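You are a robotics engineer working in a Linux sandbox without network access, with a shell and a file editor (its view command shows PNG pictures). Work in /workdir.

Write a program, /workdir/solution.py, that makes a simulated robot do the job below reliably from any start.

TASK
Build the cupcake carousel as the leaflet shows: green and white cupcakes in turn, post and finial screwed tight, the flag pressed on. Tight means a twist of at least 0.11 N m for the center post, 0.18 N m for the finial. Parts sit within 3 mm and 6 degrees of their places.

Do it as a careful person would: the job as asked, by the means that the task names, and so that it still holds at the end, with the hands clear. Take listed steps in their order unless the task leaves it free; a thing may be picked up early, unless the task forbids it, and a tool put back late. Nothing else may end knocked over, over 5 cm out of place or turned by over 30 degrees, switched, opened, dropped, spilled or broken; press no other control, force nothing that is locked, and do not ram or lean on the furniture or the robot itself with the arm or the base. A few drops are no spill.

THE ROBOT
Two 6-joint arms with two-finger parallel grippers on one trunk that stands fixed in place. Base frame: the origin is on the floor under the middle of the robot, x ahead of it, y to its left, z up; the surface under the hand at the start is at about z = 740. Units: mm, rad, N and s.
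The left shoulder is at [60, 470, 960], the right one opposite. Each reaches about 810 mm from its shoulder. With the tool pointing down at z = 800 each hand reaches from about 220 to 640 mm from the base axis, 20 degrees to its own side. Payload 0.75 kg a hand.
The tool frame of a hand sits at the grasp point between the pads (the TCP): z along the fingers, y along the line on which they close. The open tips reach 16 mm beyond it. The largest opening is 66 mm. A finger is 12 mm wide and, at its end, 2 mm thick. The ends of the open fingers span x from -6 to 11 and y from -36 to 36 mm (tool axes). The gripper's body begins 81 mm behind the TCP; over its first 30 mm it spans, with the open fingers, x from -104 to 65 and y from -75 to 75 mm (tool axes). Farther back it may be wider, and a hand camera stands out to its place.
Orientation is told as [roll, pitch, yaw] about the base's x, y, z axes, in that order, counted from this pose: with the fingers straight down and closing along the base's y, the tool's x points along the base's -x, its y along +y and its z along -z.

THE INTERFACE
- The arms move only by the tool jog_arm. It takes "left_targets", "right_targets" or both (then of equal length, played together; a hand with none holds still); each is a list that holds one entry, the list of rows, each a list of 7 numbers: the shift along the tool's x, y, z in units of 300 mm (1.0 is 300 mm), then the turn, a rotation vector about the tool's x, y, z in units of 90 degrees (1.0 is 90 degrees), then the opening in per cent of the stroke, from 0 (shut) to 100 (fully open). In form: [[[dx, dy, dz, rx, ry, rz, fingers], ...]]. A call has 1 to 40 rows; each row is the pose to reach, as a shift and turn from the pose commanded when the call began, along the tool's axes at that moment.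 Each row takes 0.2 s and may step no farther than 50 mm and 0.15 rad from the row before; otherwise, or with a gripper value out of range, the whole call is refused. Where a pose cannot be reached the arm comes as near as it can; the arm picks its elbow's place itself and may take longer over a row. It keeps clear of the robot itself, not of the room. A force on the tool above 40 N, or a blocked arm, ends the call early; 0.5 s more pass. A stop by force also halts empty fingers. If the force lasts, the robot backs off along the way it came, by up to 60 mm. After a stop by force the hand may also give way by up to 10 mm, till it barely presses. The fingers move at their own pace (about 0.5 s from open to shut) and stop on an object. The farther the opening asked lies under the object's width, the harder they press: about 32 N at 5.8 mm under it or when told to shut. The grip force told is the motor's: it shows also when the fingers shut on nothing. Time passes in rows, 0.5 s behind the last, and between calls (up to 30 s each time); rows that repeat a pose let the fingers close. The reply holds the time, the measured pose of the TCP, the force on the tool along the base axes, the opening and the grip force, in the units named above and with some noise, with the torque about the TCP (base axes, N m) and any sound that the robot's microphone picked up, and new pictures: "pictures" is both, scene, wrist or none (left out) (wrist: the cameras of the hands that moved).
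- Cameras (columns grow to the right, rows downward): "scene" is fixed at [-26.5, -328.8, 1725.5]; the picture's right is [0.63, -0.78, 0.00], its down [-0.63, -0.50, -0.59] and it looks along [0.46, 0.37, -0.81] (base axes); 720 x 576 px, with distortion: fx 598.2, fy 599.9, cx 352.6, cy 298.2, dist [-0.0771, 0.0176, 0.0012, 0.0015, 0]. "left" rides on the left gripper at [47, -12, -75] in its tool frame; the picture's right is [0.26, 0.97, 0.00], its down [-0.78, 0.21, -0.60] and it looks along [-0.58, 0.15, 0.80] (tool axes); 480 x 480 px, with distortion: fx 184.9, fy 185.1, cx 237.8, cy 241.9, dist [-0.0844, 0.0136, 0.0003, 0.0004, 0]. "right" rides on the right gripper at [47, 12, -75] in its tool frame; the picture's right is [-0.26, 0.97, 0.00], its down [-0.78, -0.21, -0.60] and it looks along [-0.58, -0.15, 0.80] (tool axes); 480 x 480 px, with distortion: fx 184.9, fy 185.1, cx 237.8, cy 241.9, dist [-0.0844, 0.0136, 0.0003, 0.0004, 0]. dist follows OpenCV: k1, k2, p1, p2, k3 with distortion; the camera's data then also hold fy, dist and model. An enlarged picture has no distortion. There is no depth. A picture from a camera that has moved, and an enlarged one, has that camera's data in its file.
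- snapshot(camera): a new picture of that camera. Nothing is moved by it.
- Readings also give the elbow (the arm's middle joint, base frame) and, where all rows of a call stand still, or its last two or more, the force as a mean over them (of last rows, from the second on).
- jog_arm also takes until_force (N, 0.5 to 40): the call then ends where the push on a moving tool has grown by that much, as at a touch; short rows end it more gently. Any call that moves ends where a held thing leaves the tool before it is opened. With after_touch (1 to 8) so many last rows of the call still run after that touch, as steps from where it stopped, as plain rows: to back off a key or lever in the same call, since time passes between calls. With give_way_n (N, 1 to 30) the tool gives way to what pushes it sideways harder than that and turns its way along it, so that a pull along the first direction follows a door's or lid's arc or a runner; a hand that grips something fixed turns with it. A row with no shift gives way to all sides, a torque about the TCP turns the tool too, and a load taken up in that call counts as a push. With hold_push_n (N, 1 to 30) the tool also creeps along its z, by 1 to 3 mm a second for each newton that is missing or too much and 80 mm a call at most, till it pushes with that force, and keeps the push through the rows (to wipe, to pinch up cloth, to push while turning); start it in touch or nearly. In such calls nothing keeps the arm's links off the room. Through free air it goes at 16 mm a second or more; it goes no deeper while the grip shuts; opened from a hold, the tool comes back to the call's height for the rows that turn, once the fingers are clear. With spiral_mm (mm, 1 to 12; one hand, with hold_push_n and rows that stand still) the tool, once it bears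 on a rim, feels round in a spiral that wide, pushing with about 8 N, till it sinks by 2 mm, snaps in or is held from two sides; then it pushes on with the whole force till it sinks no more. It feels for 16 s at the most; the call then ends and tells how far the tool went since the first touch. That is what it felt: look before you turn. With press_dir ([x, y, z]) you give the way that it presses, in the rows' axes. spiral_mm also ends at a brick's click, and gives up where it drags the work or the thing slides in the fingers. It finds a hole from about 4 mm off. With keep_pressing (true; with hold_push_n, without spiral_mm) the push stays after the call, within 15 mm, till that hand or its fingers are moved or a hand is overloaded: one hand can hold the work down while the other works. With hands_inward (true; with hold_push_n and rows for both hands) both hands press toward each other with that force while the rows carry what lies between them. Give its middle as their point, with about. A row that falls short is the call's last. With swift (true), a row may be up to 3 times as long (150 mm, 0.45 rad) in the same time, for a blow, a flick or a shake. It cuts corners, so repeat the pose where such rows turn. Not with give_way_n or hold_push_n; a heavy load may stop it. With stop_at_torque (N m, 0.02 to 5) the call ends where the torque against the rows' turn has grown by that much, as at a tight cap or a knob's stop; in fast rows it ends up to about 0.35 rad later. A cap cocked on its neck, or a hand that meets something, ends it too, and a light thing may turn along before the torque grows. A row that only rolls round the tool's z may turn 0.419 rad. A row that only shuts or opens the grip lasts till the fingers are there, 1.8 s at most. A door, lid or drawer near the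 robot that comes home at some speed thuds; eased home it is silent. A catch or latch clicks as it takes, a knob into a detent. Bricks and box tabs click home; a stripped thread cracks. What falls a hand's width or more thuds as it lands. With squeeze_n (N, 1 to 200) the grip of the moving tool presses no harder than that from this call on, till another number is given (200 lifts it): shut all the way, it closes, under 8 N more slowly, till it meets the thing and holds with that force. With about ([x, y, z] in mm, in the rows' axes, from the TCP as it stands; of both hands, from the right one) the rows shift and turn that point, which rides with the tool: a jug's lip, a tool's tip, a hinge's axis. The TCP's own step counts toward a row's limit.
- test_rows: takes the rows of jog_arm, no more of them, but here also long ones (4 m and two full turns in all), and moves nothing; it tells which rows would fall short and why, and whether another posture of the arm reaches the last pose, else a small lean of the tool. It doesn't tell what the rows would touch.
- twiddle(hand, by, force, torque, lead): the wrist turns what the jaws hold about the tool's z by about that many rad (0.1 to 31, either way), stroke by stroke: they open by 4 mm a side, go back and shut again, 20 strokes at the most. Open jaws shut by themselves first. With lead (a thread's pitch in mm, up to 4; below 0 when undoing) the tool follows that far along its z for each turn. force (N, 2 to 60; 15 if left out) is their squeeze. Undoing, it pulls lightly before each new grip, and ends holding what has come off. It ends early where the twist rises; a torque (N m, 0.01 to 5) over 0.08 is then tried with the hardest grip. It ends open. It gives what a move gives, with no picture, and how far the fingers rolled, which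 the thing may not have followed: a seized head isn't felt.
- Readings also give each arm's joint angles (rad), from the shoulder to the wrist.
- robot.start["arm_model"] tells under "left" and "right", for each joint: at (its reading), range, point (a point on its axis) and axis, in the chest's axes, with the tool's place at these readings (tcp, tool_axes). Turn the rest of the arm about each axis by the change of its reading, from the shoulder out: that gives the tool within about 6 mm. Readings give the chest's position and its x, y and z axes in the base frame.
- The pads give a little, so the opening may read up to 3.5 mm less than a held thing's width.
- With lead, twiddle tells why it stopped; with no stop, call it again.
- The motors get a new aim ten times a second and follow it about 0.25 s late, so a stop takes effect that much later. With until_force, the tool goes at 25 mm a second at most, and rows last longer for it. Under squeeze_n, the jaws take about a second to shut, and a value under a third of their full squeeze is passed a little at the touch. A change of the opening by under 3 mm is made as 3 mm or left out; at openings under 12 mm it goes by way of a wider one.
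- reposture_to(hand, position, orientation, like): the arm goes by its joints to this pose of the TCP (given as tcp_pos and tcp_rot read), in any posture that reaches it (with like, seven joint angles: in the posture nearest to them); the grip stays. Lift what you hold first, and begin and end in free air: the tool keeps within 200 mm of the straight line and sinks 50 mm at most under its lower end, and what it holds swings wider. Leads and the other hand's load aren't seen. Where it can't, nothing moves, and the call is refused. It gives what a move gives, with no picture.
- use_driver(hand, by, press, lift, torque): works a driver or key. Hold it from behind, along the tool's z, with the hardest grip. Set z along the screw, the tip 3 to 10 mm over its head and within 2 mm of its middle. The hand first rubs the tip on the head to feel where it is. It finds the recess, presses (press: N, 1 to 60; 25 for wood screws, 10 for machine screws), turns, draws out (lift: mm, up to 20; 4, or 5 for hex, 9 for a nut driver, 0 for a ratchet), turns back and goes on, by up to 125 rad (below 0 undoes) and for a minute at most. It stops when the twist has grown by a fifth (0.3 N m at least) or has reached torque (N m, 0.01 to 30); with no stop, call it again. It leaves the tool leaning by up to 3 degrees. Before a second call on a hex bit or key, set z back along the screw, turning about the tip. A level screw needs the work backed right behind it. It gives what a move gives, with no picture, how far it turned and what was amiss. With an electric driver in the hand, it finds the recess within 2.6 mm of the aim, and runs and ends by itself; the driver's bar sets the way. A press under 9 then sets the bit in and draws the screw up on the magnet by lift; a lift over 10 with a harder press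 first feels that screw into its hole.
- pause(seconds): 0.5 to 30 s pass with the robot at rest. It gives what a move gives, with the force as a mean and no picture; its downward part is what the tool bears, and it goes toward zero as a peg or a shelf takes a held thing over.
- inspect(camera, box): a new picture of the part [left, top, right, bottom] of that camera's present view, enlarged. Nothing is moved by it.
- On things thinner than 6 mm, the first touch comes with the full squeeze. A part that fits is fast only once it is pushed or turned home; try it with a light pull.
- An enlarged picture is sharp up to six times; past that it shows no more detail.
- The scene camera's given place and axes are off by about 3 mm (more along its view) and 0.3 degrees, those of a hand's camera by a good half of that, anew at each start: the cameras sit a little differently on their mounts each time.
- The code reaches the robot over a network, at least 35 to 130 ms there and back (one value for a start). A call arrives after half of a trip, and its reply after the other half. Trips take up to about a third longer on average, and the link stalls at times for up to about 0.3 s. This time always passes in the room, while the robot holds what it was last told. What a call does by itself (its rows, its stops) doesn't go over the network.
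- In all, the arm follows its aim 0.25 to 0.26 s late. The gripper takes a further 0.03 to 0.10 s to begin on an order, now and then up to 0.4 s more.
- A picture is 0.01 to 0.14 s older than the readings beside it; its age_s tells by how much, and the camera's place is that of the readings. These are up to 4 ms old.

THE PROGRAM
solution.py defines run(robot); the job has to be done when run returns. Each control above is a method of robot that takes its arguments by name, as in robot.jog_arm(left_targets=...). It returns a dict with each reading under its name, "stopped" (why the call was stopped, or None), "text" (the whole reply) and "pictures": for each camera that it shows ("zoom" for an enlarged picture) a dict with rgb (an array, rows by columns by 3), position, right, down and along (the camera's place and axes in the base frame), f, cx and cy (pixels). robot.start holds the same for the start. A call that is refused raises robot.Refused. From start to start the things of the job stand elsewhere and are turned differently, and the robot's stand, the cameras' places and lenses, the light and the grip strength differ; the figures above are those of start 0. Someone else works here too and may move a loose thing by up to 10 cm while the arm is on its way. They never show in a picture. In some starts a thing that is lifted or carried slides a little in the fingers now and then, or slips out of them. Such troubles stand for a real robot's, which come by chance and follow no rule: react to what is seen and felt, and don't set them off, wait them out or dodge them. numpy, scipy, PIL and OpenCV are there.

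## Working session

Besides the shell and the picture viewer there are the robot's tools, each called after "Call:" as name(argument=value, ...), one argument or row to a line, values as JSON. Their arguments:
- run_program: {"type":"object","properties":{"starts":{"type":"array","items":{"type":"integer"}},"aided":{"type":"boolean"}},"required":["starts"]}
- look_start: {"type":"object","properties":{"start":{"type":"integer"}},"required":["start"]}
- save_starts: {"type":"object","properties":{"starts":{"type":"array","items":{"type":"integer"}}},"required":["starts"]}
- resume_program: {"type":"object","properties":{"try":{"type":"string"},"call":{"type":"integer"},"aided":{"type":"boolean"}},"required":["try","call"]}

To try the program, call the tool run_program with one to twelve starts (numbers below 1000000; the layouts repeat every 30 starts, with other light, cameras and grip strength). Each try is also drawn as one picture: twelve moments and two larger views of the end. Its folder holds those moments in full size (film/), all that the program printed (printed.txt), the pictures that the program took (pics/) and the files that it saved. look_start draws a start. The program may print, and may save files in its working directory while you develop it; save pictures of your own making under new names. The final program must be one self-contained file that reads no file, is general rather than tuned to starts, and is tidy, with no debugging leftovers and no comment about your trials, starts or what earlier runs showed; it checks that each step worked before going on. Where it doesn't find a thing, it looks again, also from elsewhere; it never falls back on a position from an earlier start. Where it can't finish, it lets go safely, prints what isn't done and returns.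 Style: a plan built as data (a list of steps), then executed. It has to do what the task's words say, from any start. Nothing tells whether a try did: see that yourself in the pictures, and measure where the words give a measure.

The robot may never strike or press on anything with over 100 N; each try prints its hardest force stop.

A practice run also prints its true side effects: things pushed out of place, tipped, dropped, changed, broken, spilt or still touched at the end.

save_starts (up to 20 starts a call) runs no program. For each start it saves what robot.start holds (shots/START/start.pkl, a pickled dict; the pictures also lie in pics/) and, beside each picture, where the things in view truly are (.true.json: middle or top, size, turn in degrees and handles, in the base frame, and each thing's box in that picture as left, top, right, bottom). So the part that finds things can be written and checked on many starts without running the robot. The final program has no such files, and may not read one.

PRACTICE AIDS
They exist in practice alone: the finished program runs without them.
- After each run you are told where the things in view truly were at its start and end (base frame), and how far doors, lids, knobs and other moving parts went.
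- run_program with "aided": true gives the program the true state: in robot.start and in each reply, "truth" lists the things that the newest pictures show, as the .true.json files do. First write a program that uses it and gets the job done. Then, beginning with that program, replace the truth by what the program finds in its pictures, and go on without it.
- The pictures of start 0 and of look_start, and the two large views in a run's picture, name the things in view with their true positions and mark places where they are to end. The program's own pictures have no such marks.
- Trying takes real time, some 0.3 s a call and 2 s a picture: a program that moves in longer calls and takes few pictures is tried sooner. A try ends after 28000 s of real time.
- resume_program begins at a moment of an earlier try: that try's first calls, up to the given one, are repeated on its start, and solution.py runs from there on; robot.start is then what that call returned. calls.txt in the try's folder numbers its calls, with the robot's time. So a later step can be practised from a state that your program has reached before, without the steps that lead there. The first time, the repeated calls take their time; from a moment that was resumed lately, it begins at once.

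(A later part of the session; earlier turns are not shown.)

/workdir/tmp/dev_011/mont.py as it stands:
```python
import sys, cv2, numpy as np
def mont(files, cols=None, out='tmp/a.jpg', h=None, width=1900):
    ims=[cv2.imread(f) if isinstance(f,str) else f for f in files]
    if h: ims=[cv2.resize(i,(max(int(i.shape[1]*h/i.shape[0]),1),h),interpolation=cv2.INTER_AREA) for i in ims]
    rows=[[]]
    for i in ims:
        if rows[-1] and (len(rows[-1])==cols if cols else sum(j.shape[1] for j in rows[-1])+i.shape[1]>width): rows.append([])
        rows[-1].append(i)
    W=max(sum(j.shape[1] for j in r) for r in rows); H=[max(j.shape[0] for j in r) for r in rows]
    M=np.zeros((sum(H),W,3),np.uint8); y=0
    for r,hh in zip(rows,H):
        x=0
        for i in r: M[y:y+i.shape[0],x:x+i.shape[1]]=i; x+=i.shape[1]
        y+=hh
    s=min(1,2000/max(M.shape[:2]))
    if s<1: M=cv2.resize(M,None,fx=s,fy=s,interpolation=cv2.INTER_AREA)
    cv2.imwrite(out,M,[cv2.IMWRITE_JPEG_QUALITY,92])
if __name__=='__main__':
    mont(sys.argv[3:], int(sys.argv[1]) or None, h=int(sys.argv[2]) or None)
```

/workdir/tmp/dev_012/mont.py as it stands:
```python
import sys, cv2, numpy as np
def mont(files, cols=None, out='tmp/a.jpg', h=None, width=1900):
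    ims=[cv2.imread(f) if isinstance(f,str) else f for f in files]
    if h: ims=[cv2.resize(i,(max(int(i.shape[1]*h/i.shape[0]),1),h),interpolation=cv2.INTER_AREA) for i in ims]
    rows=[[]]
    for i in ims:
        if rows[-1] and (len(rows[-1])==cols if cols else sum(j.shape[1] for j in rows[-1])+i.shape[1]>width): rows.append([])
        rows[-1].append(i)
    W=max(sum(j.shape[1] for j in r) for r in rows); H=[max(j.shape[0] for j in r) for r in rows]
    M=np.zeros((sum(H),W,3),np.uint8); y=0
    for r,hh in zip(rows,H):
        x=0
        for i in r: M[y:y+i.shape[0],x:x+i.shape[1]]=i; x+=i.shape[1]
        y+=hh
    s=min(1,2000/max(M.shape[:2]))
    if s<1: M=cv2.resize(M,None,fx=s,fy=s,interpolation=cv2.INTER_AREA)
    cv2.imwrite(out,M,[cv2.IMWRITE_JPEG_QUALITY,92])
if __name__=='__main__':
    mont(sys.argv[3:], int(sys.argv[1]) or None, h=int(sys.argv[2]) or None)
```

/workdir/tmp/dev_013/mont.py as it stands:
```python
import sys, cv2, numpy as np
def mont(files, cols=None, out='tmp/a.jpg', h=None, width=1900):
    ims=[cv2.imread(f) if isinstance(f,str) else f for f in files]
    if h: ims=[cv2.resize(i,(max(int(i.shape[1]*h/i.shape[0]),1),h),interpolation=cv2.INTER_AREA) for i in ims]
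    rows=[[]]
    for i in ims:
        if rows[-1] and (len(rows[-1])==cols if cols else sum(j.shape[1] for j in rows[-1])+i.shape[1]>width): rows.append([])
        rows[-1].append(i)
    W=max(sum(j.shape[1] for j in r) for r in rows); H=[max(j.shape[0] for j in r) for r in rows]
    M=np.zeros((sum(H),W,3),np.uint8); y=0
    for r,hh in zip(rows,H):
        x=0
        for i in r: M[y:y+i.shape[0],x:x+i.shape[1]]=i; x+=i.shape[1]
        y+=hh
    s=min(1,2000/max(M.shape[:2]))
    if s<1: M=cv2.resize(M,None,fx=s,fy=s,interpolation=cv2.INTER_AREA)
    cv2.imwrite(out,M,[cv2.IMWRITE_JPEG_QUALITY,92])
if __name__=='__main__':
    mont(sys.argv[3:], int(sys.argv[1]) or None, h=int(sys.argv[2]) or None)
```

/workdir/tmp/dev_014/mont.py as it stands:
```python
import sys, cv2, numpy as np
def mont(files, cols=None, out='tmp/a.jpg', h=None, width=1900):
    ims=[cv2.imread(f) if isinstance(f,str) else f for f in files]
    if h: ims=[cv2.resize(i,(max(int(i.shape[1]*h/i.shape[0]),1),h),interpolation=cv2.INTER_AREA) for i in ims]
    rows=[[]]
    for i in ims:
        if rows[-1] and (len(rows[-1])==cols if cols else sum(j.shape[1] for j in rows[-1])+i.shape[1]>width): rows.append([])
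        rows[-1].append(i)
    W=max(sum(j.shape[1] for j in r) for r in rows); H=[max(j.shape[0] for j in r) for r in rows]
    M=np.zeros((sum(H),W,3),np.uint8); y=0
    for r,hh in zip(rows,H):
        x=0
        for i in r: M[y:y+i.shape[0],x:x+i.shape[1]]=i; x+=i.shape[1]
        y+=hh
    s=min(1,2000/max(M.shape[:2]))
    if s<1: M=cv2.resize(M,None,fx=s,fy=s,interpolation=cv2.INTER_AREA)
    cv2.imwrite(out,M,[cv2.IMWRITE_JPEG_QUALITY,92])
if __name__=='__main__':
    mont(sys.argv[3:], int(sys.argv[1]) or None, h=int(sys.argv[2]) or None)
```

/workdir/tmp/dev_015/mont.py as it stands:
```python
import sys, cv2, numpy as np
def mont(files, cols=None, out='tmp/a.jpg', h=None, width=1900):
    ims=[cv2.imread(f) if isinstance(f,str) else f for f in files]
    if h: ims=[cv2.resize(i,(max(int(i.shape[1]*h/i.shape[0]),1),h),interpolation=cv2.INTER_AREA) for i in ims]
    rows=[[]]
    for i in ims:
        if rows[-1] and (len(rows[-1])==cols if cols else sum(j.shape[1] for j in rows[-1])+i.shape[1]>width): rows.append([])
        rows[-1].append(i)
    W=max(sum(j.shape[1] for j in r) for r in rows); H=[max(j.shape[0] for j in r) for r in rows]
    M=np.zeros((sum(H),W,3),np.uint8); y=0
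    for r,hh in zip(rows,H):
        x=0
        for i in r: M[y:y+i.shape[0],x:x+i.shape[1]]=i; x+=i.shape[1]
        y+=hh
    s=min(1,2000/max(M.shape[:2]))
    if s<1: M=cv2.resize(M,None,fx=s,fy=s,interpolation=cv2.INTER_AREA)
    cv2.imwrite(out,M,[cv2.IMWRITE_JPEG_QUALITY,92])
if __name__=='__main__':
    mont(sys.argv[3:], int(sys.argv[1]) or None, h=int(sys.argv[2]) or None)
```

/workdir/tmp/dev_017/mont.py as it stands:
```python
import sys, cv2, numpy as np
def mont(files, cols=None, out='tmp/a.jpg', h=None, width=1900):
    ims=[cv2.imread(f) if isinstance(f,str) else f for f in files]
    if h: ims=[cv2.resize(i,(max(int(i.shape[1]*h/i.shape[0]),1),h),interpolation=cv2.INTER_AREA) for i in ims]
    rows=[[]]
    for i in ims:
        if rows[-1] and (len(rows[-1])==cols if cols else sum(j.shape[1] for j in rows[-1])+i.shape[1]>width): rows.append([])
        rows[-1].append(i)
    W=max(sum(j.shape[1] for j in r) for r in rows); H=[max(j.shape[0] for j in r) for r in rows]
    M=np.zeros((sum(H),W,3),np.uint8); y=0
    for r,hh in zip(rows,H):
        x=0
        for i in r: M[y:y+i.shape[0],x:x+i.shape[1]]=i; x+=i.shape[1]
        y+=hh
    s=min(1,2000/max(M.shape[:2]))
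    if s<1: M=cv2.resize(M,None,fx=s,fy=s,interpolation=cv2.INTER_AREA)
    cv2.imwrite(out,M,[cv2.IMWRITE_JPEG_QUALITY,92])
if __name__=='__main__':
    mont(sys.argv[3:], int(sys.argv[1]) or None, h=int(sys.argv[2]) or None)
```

```bash
cd /workdir; for s in 121 122 125 128 130 133 136 137 139; do echo == $s; grep -E "PRINT|DROP" runs/017_start$s/note.txt | grep -v "on purpose\|slipped out" | sed 's/PRINT Trying again: //; s/\[\([0-9]*\) [^]]*\]/\1/' | cut -c1-70 | tr '\n' '|' | cut -c1-900; echo; done; python3 dev/mont.py 2 520 runs/017_start126/film/$(ls runs/017_start126/film | tail -1) runs/017_start132/film/$(ls runs/017_start132/film | tail -1); ls runs/017_start126/film
```

```text
== 121
419 no hand can bring a green cupcake to its place.|488 DROP white cupcake from [484. 292. 786.] height 46|615 DROP pole from [579. 207. 787.] height 42|787 DROP pole from [555. 143. 794.] height 50|882 no pole is in sight.|942 the pole needs another grip.|995 DROP canopy from [ 590. -303.  769.] height 31|1063 DROP finial from [306. -89. 783.] height 31|1416 PRINT The carousel is built.|

== 122
71 DROP center post from [415. -41. 800.] height 52|413 DROP green cupcake from [471. 429. 818.] height 79|462 no hand can bring a white cupcake to its place.|530 DROP pole from [521. 156. 802.] height 58|674 DROP pole from [444. 156. 790.] height 43|732 the pole does not go into its place.|752 the pole does not go into its place.|843 no hand can bring a pole to its place.|1147 DROP flag from [ 397. -240.  815.] height 65|1229 PRINT The carousel is built.|

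== 125
70 DROP center post from [375. -99. 783.] height 35|296 DROP green cupcake from [341. 194. 779.] height 38|443 no hand can bring a green cupcake to its place.|562 DROP pole from [594. 436. 777.] height 32|655 DROP pole from [564. 308. 781.] height 36|1041 DROP flag from [ 389. -203.  789.] height 38|1101 no hand can bring a flag to its place.|1156 no hand can bring a flag to its place.|1263 PRINT The carousel is built.|

== 128
72 DROP center post from [ 375. -178.  784.] height 36|425 DROP green cupcake from [493. 208. 795.] height 54|658 DROP pole from [667. 223. 776.] height 31|771 DROP pole from [741. 132. 796.] height 52|800 no hand can bring a pole to its place.|824 no hand can bring a pole to its place.|848 no hand can bring a pole to its place.|872 no hand can bring a pole to its place.|896 no hand can bring a pole to its place.|920 no hand can bring a pole to its place.|944 no hand can bring a pole to its place.|968 no hand can bring a pole to its place.|968 PRINT FAILED STEP pole no hand can bring a pole to its place|985 the right arm was stopped: stopped in row 8 (right hand): the held|1050 DROP finial from [ 309. -189.  783.] height 31|1395 PRINT Not done: pole.|

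== 130
72 DROP center post from [448.  71. 793.] height 45|335 DROP white cupcake from [492. 513. 818.] height 76|363 the white cupcake is not where it was.|552 DROP pole from [615. 475. 778.] height 33|675 DROP pole from [563. 390. 810.] height 67|1004 DROP flag from [ 373. -197.  792.] height 41|1084 PRINT The carousel is built.|

== 133
70 DROP center post from [ 290. -186.  779.] height 31|370 DROP white cupcake from [292. 152. 772.] height 30|430 the white cupcake is not where it was.|508 the green cupcake is not where it was.|639 DROP pole from [601. 174. 807.] height 63|773 DROP pole from [540. 376. 777.] height 30|908 DROP finial from [ 313. -184.  814.] height 52|1181 PRINT The carousel is built.|

== 136
72 DROP center post from [ 289. -120.  779.] height 31|260 DROP drum from [ 347. -394.  822.] height 83|504 DROP pole from [567. 437. 791.] height 49|639 DROP pole from [470. 312. 786.] height 38|825 DROP finial from [285.  34. 780.] height 28|1123 PRINT The carousel is built.|

== 137
258 DROP green cupcake from [396. 247. 815.] height 75|553 DROP pole from [461. 215. 795.] height 48|661 DROP pole from [415. 223. 797.] height 50|727 DROP canopy from [ 524. -181.  819.] height 81|832 the right arm was stopped: stopped in row 5 (right hand): the held|1058 DROP flag from [ 413. -128.  816.] height 67|1138 PRINT The carousel is built.|

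== 139
319 the white cupcake is not where it was.|440 no hand can bring a green cupcake to its place.|509 DROP white cupcake from [759. 361. 769.] height 28|572 DROP pole from [578. 383. 787.] height 42|794 no hand can bring a pole to its place.|818 no hand can bring a pole to its place.|852 the hand does not get to the pole.|887 the hand does not get to the pole.|922 the hand does not get to the pole.|957 the hand does not get to the pole.|992 the hand does not get to the pole.|1017 no hand can bring a pole to its place.|1051 the hand does not get to the pole.|1086 the hand does not get to the pole.|1086 PRINT FAILED STEP pole the hand does not get to the pole|1099 DROP canopy from [ 609. -354.  781.] height 41|1148 the canopy does not go into its place.|1206 DROP finial from [ 435. -223.  807.] height 55|1538 PRINT Not done: pole.|

00_0s.png
01_27s.png
02_67s.png
03_118s.png
04_197s.png
05_266s.png
06_389s.png
07_494s.png
08_710s.png
09_899s.png
10_1238s.png
11_1324s.png
```

```bash
cd /workdir; grep -l REFUSED runs/01[3-7]_*/note.txt | wc -l; grep -h "Traceback" runs/01[3-7]_*/note.txt | wc -l; for s in 128 137; do n=$(grep -n "left the tool" runs/017_start$s/note.txt | head -1 | cut -d: -f1); sed -n "$((n-3)),$((n+14))p" runs/017_start$s/note.txt | grep -v RAISES | cut -c1-130; done; cat dev/[a-w]_*.py | awk 'length>124{print length": "$0}'; python3 -m pyflakes --version
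```

```text
0
1
[979 1753s r2959 c310] shut_on right canopy -> None gap 33.3 force 27.2
[981 1755s r2964 c310] check_grip right -> 0.88 grip[-1.   0.4 -0.4][ 0.  -0.2 -0.3] gap33.0
[981 1755s r2964 c310] placing right seat[501.  51. 866.] -> (0.54 T[496.7  49.7 933.4] lean-37) 
[984 1768s r2985 c313] TEXT stopped in row 8 (right hand): the held thing left the tool; the commanded pose is now the measured on
[985 1769s r2986 c313] PRINT Trying again: the right arm was stopped: stopped in row 8 (right hand): the held thing left the tool;
[985 1769s r2986 c313] >> mend canopy14 [1]
[986 1771s r2988 c313] PRINT Trying again: the canopy slipped out of the fingers.
[986 1771s r2988 c313] >> mend canopy14 [2]
[986 1771s r2988 c313] >> survey
[1008 1809s r3053 c328] take_stock [11] -> True [('bas', 500, 51), ('dru', 501, 51), ('gre', 568, 51), ('whi', 534, 109), ('whi', 
[1008 1809s r3053 c328] survey -> None 
[1008 1809s r3053 c328] >> attempt canopy14
[1008 1809s r3054 c328] choose [1] seat[500.  51. 866.] [6] -> (right canopy T[-2.4  4.2 67.4] lean-37 seat[500.  51. 866.]) 
[828 1329s r2289 c150] check_part right finial -> 0.92 mid[ 382.2 -385.3  751.5] true finial[-3.  2.  2.] slant81
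[829 1332s r2291 c150] home_in T[ 383.5 -377.5  756.4] lean-44 -> 1.43 
[830 1333s r2294 c150] shut_on right finial -> None gap 26.3 force 31.9
[831 1335s r2296 c150] TEXT stopped in row 5 (right hand): the held thing left the tool; the commanded pose is now the measured on
[832 1336s r2297 c150] PRINT Trying again: the right arm was stopped: stopped in row 5 (right hand): the held thing left the tool;
[832 1336s r2297 c150] >> mend finial15 [1]
[833 1338s r2299 c150] PRINT Trying again: the finial slipped out of the fingers.
[833 1338s r2299 c150] >> mend finial15 [2]
[833 1338s r2299 c150] >> survey
[855 1377s r2365 c159] take_stock [11] -> True [('bas', 448, 103), ('dru', 449, 103), ('cen', 448, 103), ('pol', 449, 2), ('pol', 
[855 1377s r2365 c159] survey -> None 
[855 1377s r2365 c159] >> attempt finial15
[858 1389s r2380 c159] check_part right finial True -> 0.87 mid[ 378.9 -378.   752.2] true finial[-3.  2.  2.] slant81
[858 1389s r2380 c159] look_closely finial -> None 
[858 1389s r2380 c160] choose [1] seat[448. 103. 935.] [6] -> (right finial T[-4.2  0.  20.3] lean44 seat[448. 103. 935.]) 
127:         share = ((near / view.camera.tint - outer[:, None]) * contrast[:, None]).sum(2) / ((contrast ** 2).sum(1)[:, None] + 1)
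127:     return Kind(name, shape, [(0, 0, 21, 0, 34), (0, 0, 16, 34, 53)], probes, holds=((25, 3), (26, 10)), width=42, squeeze=2.5,
125:     return np.vstack([spun(np.arange(count) * 2 * np.pi / count) @ frame(Z * (TABLE + height + rise), about(1, tilt + slope))
132:         return self.beside(part) < aside + funnel and -5 < self.over(part) < height and slant(part.pose) < (tilt + 3 * funnel) * DEG
126:         for margin, tipping, scatter in ((16, 0.55, [0.15]), (16, 1.0, [0.15, 0.3]), *[(9, 2.5, [0.07, 0.15, 0.3, 0.5])] * 3):
133:                     found += [(score - 0.02 * rank, part) for score, part in find(views, kind, count, room.parts, TABLE_AREA, rests)]
125:         hidden = (distances(rays, np.vstack([room.solids([arm.load]), room.bulk(arm, angles[0])])).min((-1, -2)) < 0).mean(1)
130:         guides = [other for other in self.room.parts if other.done and other.kind in (POST, CANOPY, FINIAL) and other is not part]
129:                     and self.room.ease(arm, part, seat.pose, aligned, seat.depth, part.kind.width + 10) > min(ease - 0.2, EASY)):
132:         bearings, leans = (angles.ravel() for angles in np.meshgrid(BEARINGS, np.array([-58, -51, -44, -37, 37, 44, 51, 58]) * DEG))
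python3.13: No module named pyflakes
```

```bash
cd /workdir; grep -n '.\{121,\}' dev/[a-w]_*.py | cut -c1-170; cat dev/c_kin.py; sed -n 1,74p dev/b_vision.py
```

```text
dev/b_vision.py:205:                    keep[near] = (material != rows[near, 9]) & (depth > length(rays[near]) - 3 * gap / scale[near] - 1.5)
dev/b_vision.py:237:        share = ((near / view.camera.tint - outer[:, None]) * contrast[:, None]).sum(2) / ((contrast ** 2).sum(1)[:, None] + 1)
dev/b_vision.py:273:        return inverse([view.pose for view in views])[:, None] @ np.array([thing.pose @ thing.squash for thing in things])
dev/c_kin.py:72:        return np.stack([waist, shoulder, elbow, roll, np.arccos(np.clip(rest[..., 0, 0], -1, 1)), spin], -1) * self.signs
dev/c_kin.py:82:        return np.maximum(length(self.pose(starts)[..., :3, 3] - self.pose(ends)[..., :3, 3]), 200 * length(ends - starts))
dev/d_parts.py:62:    return Kind(name, shape, [(0, 0, 21, 0, 34), (0, 0, 16, 34, 53)], probes, holds=((25, 3), (26, 10)), width=42, squeeze=2.5,
dev/e_find.py:102:    return np.vstack([spun(np.arange(count) * 2 * np.pi / count) @ frame(Z * (TABLE + height + rise), about(1, tilt + slope))
dev/f_arm.py:168:                raise Lost(f"the {self.side} arm was stopped: {reason}") if reason else Trouble("a pose was out of reach")
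dev/f_arm.py:203:            if attempt == tries or (miss < within and length(change_of(inverse(self.pose) @ pose)[3:]) < 0.015 * within):
dev/g_plan.py:43:        return self.beside(part) < aside + funnel and -5 < self.over(part) < height and slant(part.pose) < (tilt + 3 * funnel) * DEG
dev/g_plan.py:47:        return self.holds(part, 3, self.slack + self.fitting.within + 1.2 + self.fitting.funnel, 9 if self.slack else 5.5)
dev/g_plan.py:162:        nodes = np.vstack([nodes, *arm.trail] + [seeds + self.dice.normal(0, spread, seeds.shape) for spread in scatter])
dev/g_plan.py:183:        for margin, tipping, scatter in ((16, 0.55, [0.15]), (16, 1.0, [0.15, 0.3]), *[(9, 2.5, [0.07, 0.15, 0.3, 0.5])] * 3):
dev/g_plan.py:199:        """How comfortably a hand gets to, from and up from a part with each tool pose: 1 is well, below 0 not at all."""
dev/g_plan.py:212:                ease[batch] = np.minimum(ease[batch], np.interp(room, [-20, 0, 2.5, 5, 9, 20], [-1, 0, 0.35, 0.7, 0.9, 1]))
dev/g_plan.py:236:        worth = np.minimum(room, 70) - 0.25 * np.max([length(self.free_spots - arm.chain.shoulder) for arm in self.arms], 0)
dev/g_plan.py:251:            if kind is POLE and part.lying and part.pose[:3, 2] @ (self.nearest_arm(part).chain.shoulder - part.middle) < 0:
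dev/h_eyes.py:96:            views = self.tour(arm, self.sights(arm, middle, 2)) if arm else [self.scene.shoot(self.arms, disc(middle, 330))]
dev/h_eyes.py:152:                    found += [(score - 0.02 * rank, part) for score, part in find(views, kind, count, room.parts, TABLE_AREA, rests)]
dev/h_eyes.py:300:        hidden = (distances(rays, np.vstack([room.solids([arm.load]), room.bulk(arm, angles[0])])).min((-1, -2)) < 0).mean(1)
dev/h_eyes.py:301:        worth = np.abs(np.sin(heading(sight) - heading(own))) - 2 * hidden - length(sight) / 700 + 0.6 * unit(sight)[:, 2]
dev/h_eyes.py:319:        guides = [other for other in self.room.parts if other.done and other.kind in (POST, CANOPY, FINIAL) and other is not part]
dev/h_eyes.py:334:                self.best_of(part, guesses, lambda: fit(views, [part], unknowns[-1:], (5, 2.5, 1.2), self.room.parts), 0.6)
dev/i_hands.py:65:            part.squash = frame(rotation=np.eye(3) - max(1 - (arm.gap + 1) / part.kind.width, 0) * np.outer(across, across))
dev/i_hands.py:112:                    and self.room.ease(arm, part, seat.pose, aligned, seat.depth, part.kind.width + 10) > min(ease - 0.2, EASY)):
dev/i_hands.py:168:        part.ride_on(seat.parent, part.pose if seat.parent else seat.pose @ spun(seat.spin(part) * bool(part.kind.period)))
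dev/i_hands.py:250:        bearings, leans = (angles.ravel() for angles in np.meshgrid(BEARINGS, np.array([-58, -51, -44, -37, 37, 44, 51, 58]) * DEG))
dev/j_job.py:16:    *(Step((GREEN_CUPCAKE, WHITE_CUPCAKE)[ring % 2], BASE, RINGS[ring], Fitting((8.0,), (0.0, 2.5), within=1.7, funnel=1.5))


# ---------------------------------------------------------------- an arm's chain and bulk

UPPER_ARM, FOREARM, HAND_LENGTH = np.array([59.55, 0, 300.0]), 300.0, 199.75
FLANGE_TO_TOOL = np.array([[0, 0, 1.0], [0, 1, 0], [-1, 0, 0]])
JOINTS = [0, 1, 3, 4, 5, 6]
FULL_GAP = 66.0
EYE, GAZE = np.array([47.0, 0, -75]), np.array([-0.59, 0, 0.81])  # a hand's camera, roughly, in the tool's axes


def box_edges(middle, sizes, rotation=np.eye(3)):
    """Small balls (x, y, z, radius) along the edges of a box."""
    ticks = [np.linspace(3 - size / 2, size / 2 - 3, int(size / 16) + 2) for size in sizes]
    points = np.array(list(itertools.product(*ticks)))
    points = points[np.isclose(np.abs(points), np.array(sizes) / 2 - 3).sum(1) > 1]
    return np.c_[points @ rotation.T + middle, np.full(len(points), 4.0)]


# Balls (x, y, z, radius) in the tool's axes. A finger's y counts from its pad; the hand is the left one.
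FINGER = np.array([(side * (half - size) + 2, y, z, size) for z, half, thick, size in (
    (14.5, 6, 3, 1.5), (6, 8.5, 5, 2.5), (-6, 12.5, 10, 3), (-19, 17, 14.5, 3), (-33, 22, 19, 3), (-48, 28, 22, 4))
    for side in (-1, 1) for y in {size, thick - size}], float)
HAND = [np.vstack([box_edges((0, 0, -79.5), (40, 150, 27)), [(0, y, -80, 17) for y in (-56, -28, 0, 28, 56)]]),
        np.vstack([box_edges((-85, 0, -119), (42, 43, 26), about(1, 25 * DEG)),
                   [(-40, 0, -118, 15), (-56, 0, -122, 16), (-85, 0, -119, 17)]]),
        np.array([(0, 0, z, 36) for z in (-118, -145, -172, -200)]),
        np.vstack([box_edges((53, -14, -83), (21, 21, 20), swing(Z, unit(np.array([-0.58, 0.15, 0.8])))),
                   [(32, -8, -87, 9)]])]
STAR = unit(np.array([way for way in itertools.product((-1.0, 0, 1), repeat=3) if any(way)]))


class Kinematics:
    """One arm's chain. Angles are waist, shoulder, elbow, forearm roll, wrist and hand roll."""

    def __init__(self, start, side):
        model = start["arm_model"][side]
        self.shoulder = np.array(model["point"][1]) + np.round(start["chest position"])
        mirror = np.sign(model["axis"][0][2])
        self.signs = np.array([mirror, 1, 1, mirror, 1, mirror])
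        self.low, self.high = np.array(model["range"])[JOINTS].T

    def chain(self, angles):
        """The tool's pose, with a point on each joint's axis and that axis."""
        links = [0 * X, UPPER_ARM, 0 * X, FOREARM * X, 0 * X, HAND_LENGTH * X]
        angles = angles * self.signs - np.array([0, 0, np.pi / 2, 0, 0, 0])
        position, rotation, points, axes = self.shoulder + 0 * angles[..., :3], np.eye(3), [], []
        for joint, axis in enumerate((2, 1, 1, 0, 1, 0)):
            rotation = rotation @ about(axis, angles[..., joint])
            points.append(position)
            axes.append(rotation[..., axis] * self.signs[joint])
            position = position + rotation @ links[joint]
        return frame(position, rotation @ FLANGE_TO_TOOL), np.stack(points, -2), np.stack(axes, -2)

    def pose(self, angles):
        return self.chain(angles)[0]

    def jacobian(self, angles):
        pose, points, axes = self.chain(angles)
        return np.c_[np.cross(axes, pose[:3, 3] - points), axes].T

    def solve(self, poses):
        """Joint angles for tool poses. Out of reach, the arm is stretched and has no leeway."""
        wrist = poses[..., :3, 3] - HAND_LENGTH * poses[..., :3, 2] - self.shoulder
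        upper, span, kink = length(UPPER_ARM), length(wrist), np.arctan2(UPPER_ARM[0], UPPER_ARM[2])
        rise = np.arccos(np.clip((upper ** 2 + span ** 2 - FOREARM ** 2) / (2 * upper * span), -1, 1))
        bend = np.arccos(np.clip((span ** 2 - upper ** 2 - FOREARM ** 2) / (2 * upper * FOREARM), -1, 1))
        waist, shoulder, elbow = heading(wrist), np.arccos(wrist[..., 2] / span) - rise - kink, bend + kink
        forearm = about(2, waist) @ about(1, shoulder + elbow - np.pi / 2)
        rest = np.swapaxes(forearm, -1, -2) @ poses[..., :3, :3] @ FLANGE_TO_TOOL.T
        roll, spin = np.arctan2(rest[..., 1, 0], -rest[..., 2, 0]), np.arctan2(rest[..., 0, 1], rest[..., 0, 2])
        return np.stack([waist, shoulder, elbow, roll, np.arccos(np.clip(rest[..., 0, 0], -1, 1)), spin], -1) * self.signs

    def leeway(self, angles):
        """How far the joints are from their ends and from a stretched elbow or wrist, in rad."""
        low = np.maximum(self.low, [-2, -1.2, 0.42, -2.0, 0.17, -3])
        high = np.minimum(self.high, [2, 1.2, 2.75, 2.0, 2.2, 3])
        return np.minimum(angles - low, high - angles).min(-1)

    def travel(self, starts, ends):
        """A measure in mm of how far the hand moves between joint angles."""
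        return np.maximum(length(self.pose(starts)[..., :3, 3] - self.pose(ends)[..., :3, 3]), 200 * length(ends - starts))

    def hand(self, gap):
        """The hand's pieces as balls in the tool's axes; the camera is the last."""
        finger = FINGER + [0, gap / 2, 0, 0]
        return [piece * [1, np.sign(self.shoulder[1]), 1, 1] for piece in [finger, finger * [1, -1, 1, 1], *HAND]]

    def balls(self, angles, gap, load=np.zeros((0, 4))):
        """Middles and radii of balls that cover the forearm, the hand and what it holds."""
        poses, points, _ = self.chain(angles)
        tool = np.vstack([*self.hand(gap), load])
        shares = np.linspace(0.17, 1, 6)[:, None]
        forearm = points[..., 4:5, :] * (1 - shares) + points[..., 2:3, :] * shares
        return np.concatenate([carry(poses, tool[:, :3]), forearm], -2), np.r_[tool[:, 3], np.full(6, 42)]


# ---------------------------------------------------------------- pictures and outlines

BRASS, WHITE, PALE, GREEN, STEEL, HOLE, CAKE, DARK, ORANGE, WOOD, MIRROR, NOTHING = range(12)


class Shape:
    """Turned pieces (x, y, material, [(radius, height), ...]) and marks drawn on them, true to so many mm."""

    def __init__(self, pieces, marks=np.zeros((0, 10)), roughness=0.25):
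        faces, rims = [], []
        for x, y, material, profile in pieces:
            profile = np.array(profile, float)
            steps = np.diff(profile, axis=0)
            normals = unit(np.c_[steps[:, 1], -steps[:, 0]])
            for (r0, z0), (r1, z1) in zip(profile, profile[1:]):
                faces.append((x, y, r0, z0, r1, z1 + 0.01 * (z1 == z0), material))
            for k in range(1, len(profile) - 1):
                rims.append((x, y, *profile[k], *normals[k - 1], *normals[k], material))
        self.faces, self.rims, self.marks, self.roughness = np.array(faces), np.array(rims), marks, roughness
        r0, z0, r1, z1 = self.faces.T[2:6]
        self.middle = Z * np.average((z0 + z1) / 2, weights=(z1 - z0) * (r0 * r0 + r0 * r1 + r1 * r1))
        self.radius, self.wide = np.hypot(r0.max(), np.abs(z0 - self.middle[2]).max()), r0.max() > 50

    def cast(self, eye, rays):
        """Distance and material of the first surface along each unit ray."""
        x, y, r0, z0, r1, z1, material = self.faces.T
        slope = (r1 - r0) / (z1 - z0)
        ex, ey, er = eye[0] - x, eye[1] - y, r0 + slope * (eye[2] - z0)
        dx, dy, dz = rays.T[:, :, None]
        a = dx * dx + dy * dy - (slope * dz) ** 2
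        b = dx * ex + dy * ey - slope * dz * er
        square = b * b - a * (ex * ex + ey * ey - er * er)
        root = np.sqrt(np.maximum(square, 0))
        nearest = np.full(a.shape, np.inf)
        for distance in ((-b - root) / a, (-b + root) / a):
            z = eye[2] + distance * dz
            hit = (square > 0) & (distance > 0) & ((z - z0) * (z - z1) <= 0)
            nearest = np.where(hit, np.minimum(nearest, distance), nearest)
        distance = nearest.min(1)
        return distance, np.where(np.isfinite(distance), material[nearest.argmin(1)], NOTHING)

    def outline(self, eye, spacing):
        """Rows of point, tangent, outward direction and material along the silhouette, so many rad apart."""
        def spread(table, spans, middles, least):
            counts = np.clip(np.round(spans / (spacing * length(middles - eye))), least, 150).astype(int)
            owner = np.repeat(np.arange(len(table)), counts)
            return table[owner].T, (np.arange(len(owner)) - (np.cumsum(counts) - counts)[owner] + 0.5) / counts[owner]

        walls = self.faces[self.faces[:, 5] > self.faces[:, 3]]
        (x, y, r0, z0, r1, z1, material), share = spread(walls, length(walls[:, 4:6] - walls[:, 2:4]),
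                                                         walls[:, [0, 1, 3]], 0)
        axis = np.c_[x, y, z0]
        cosine = (r0 + (eye[2] - z0) * (r1 - r0) / (z1 - z0)) / length((eye - axis)[:, :2])
        rows = [self.marks[::max(1, int(spacing * length(eye)))]]
        for side in (-1, 1):
            out = level(heading(eye - axis) + side * np.arccos(np.clip(cosine, -1, 1)))
            up = out * (r1 - r0)[:, None] + np.outer(z1 - z0, Z)
            normal = out * (z1 - z0)[:, None] - np.outer(r1 - r0, Z)
            rows.append(np.c_[axis + out * r0[:, None] + up * share[:, None], unit(up), unit(normal),
                              material][np.abs(cosine) < 1])
        (x, y, r, z, out0, up0, out1, up1, material), share = spread(self.rims, 2 * np.pi * self.rims[:, 2],
                                                                     self.rims[:, [0, 1, 3]], 8)
        out = level(2 * np.pi * share)
        points = np.c_[x, y, z] + out * r[:, None]
        below, above = out * out0[:, None] + np.outer(up0, Z), out * out1[:, None] + np.outer(up1, Z)
        seen = ((eye - points) * below).sum(1) * ((eye - points) * above).sum(1) < 0
        rows = np.vstack(rows + [np.c_[points, np.cross(Z, out), unit(below + above), material][seen]])
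        return rows[rows[:, 9] != MIRROR]


def ramp(values, low, high):
    return np.clip((values - low) / (high - low), 0, 1)
```

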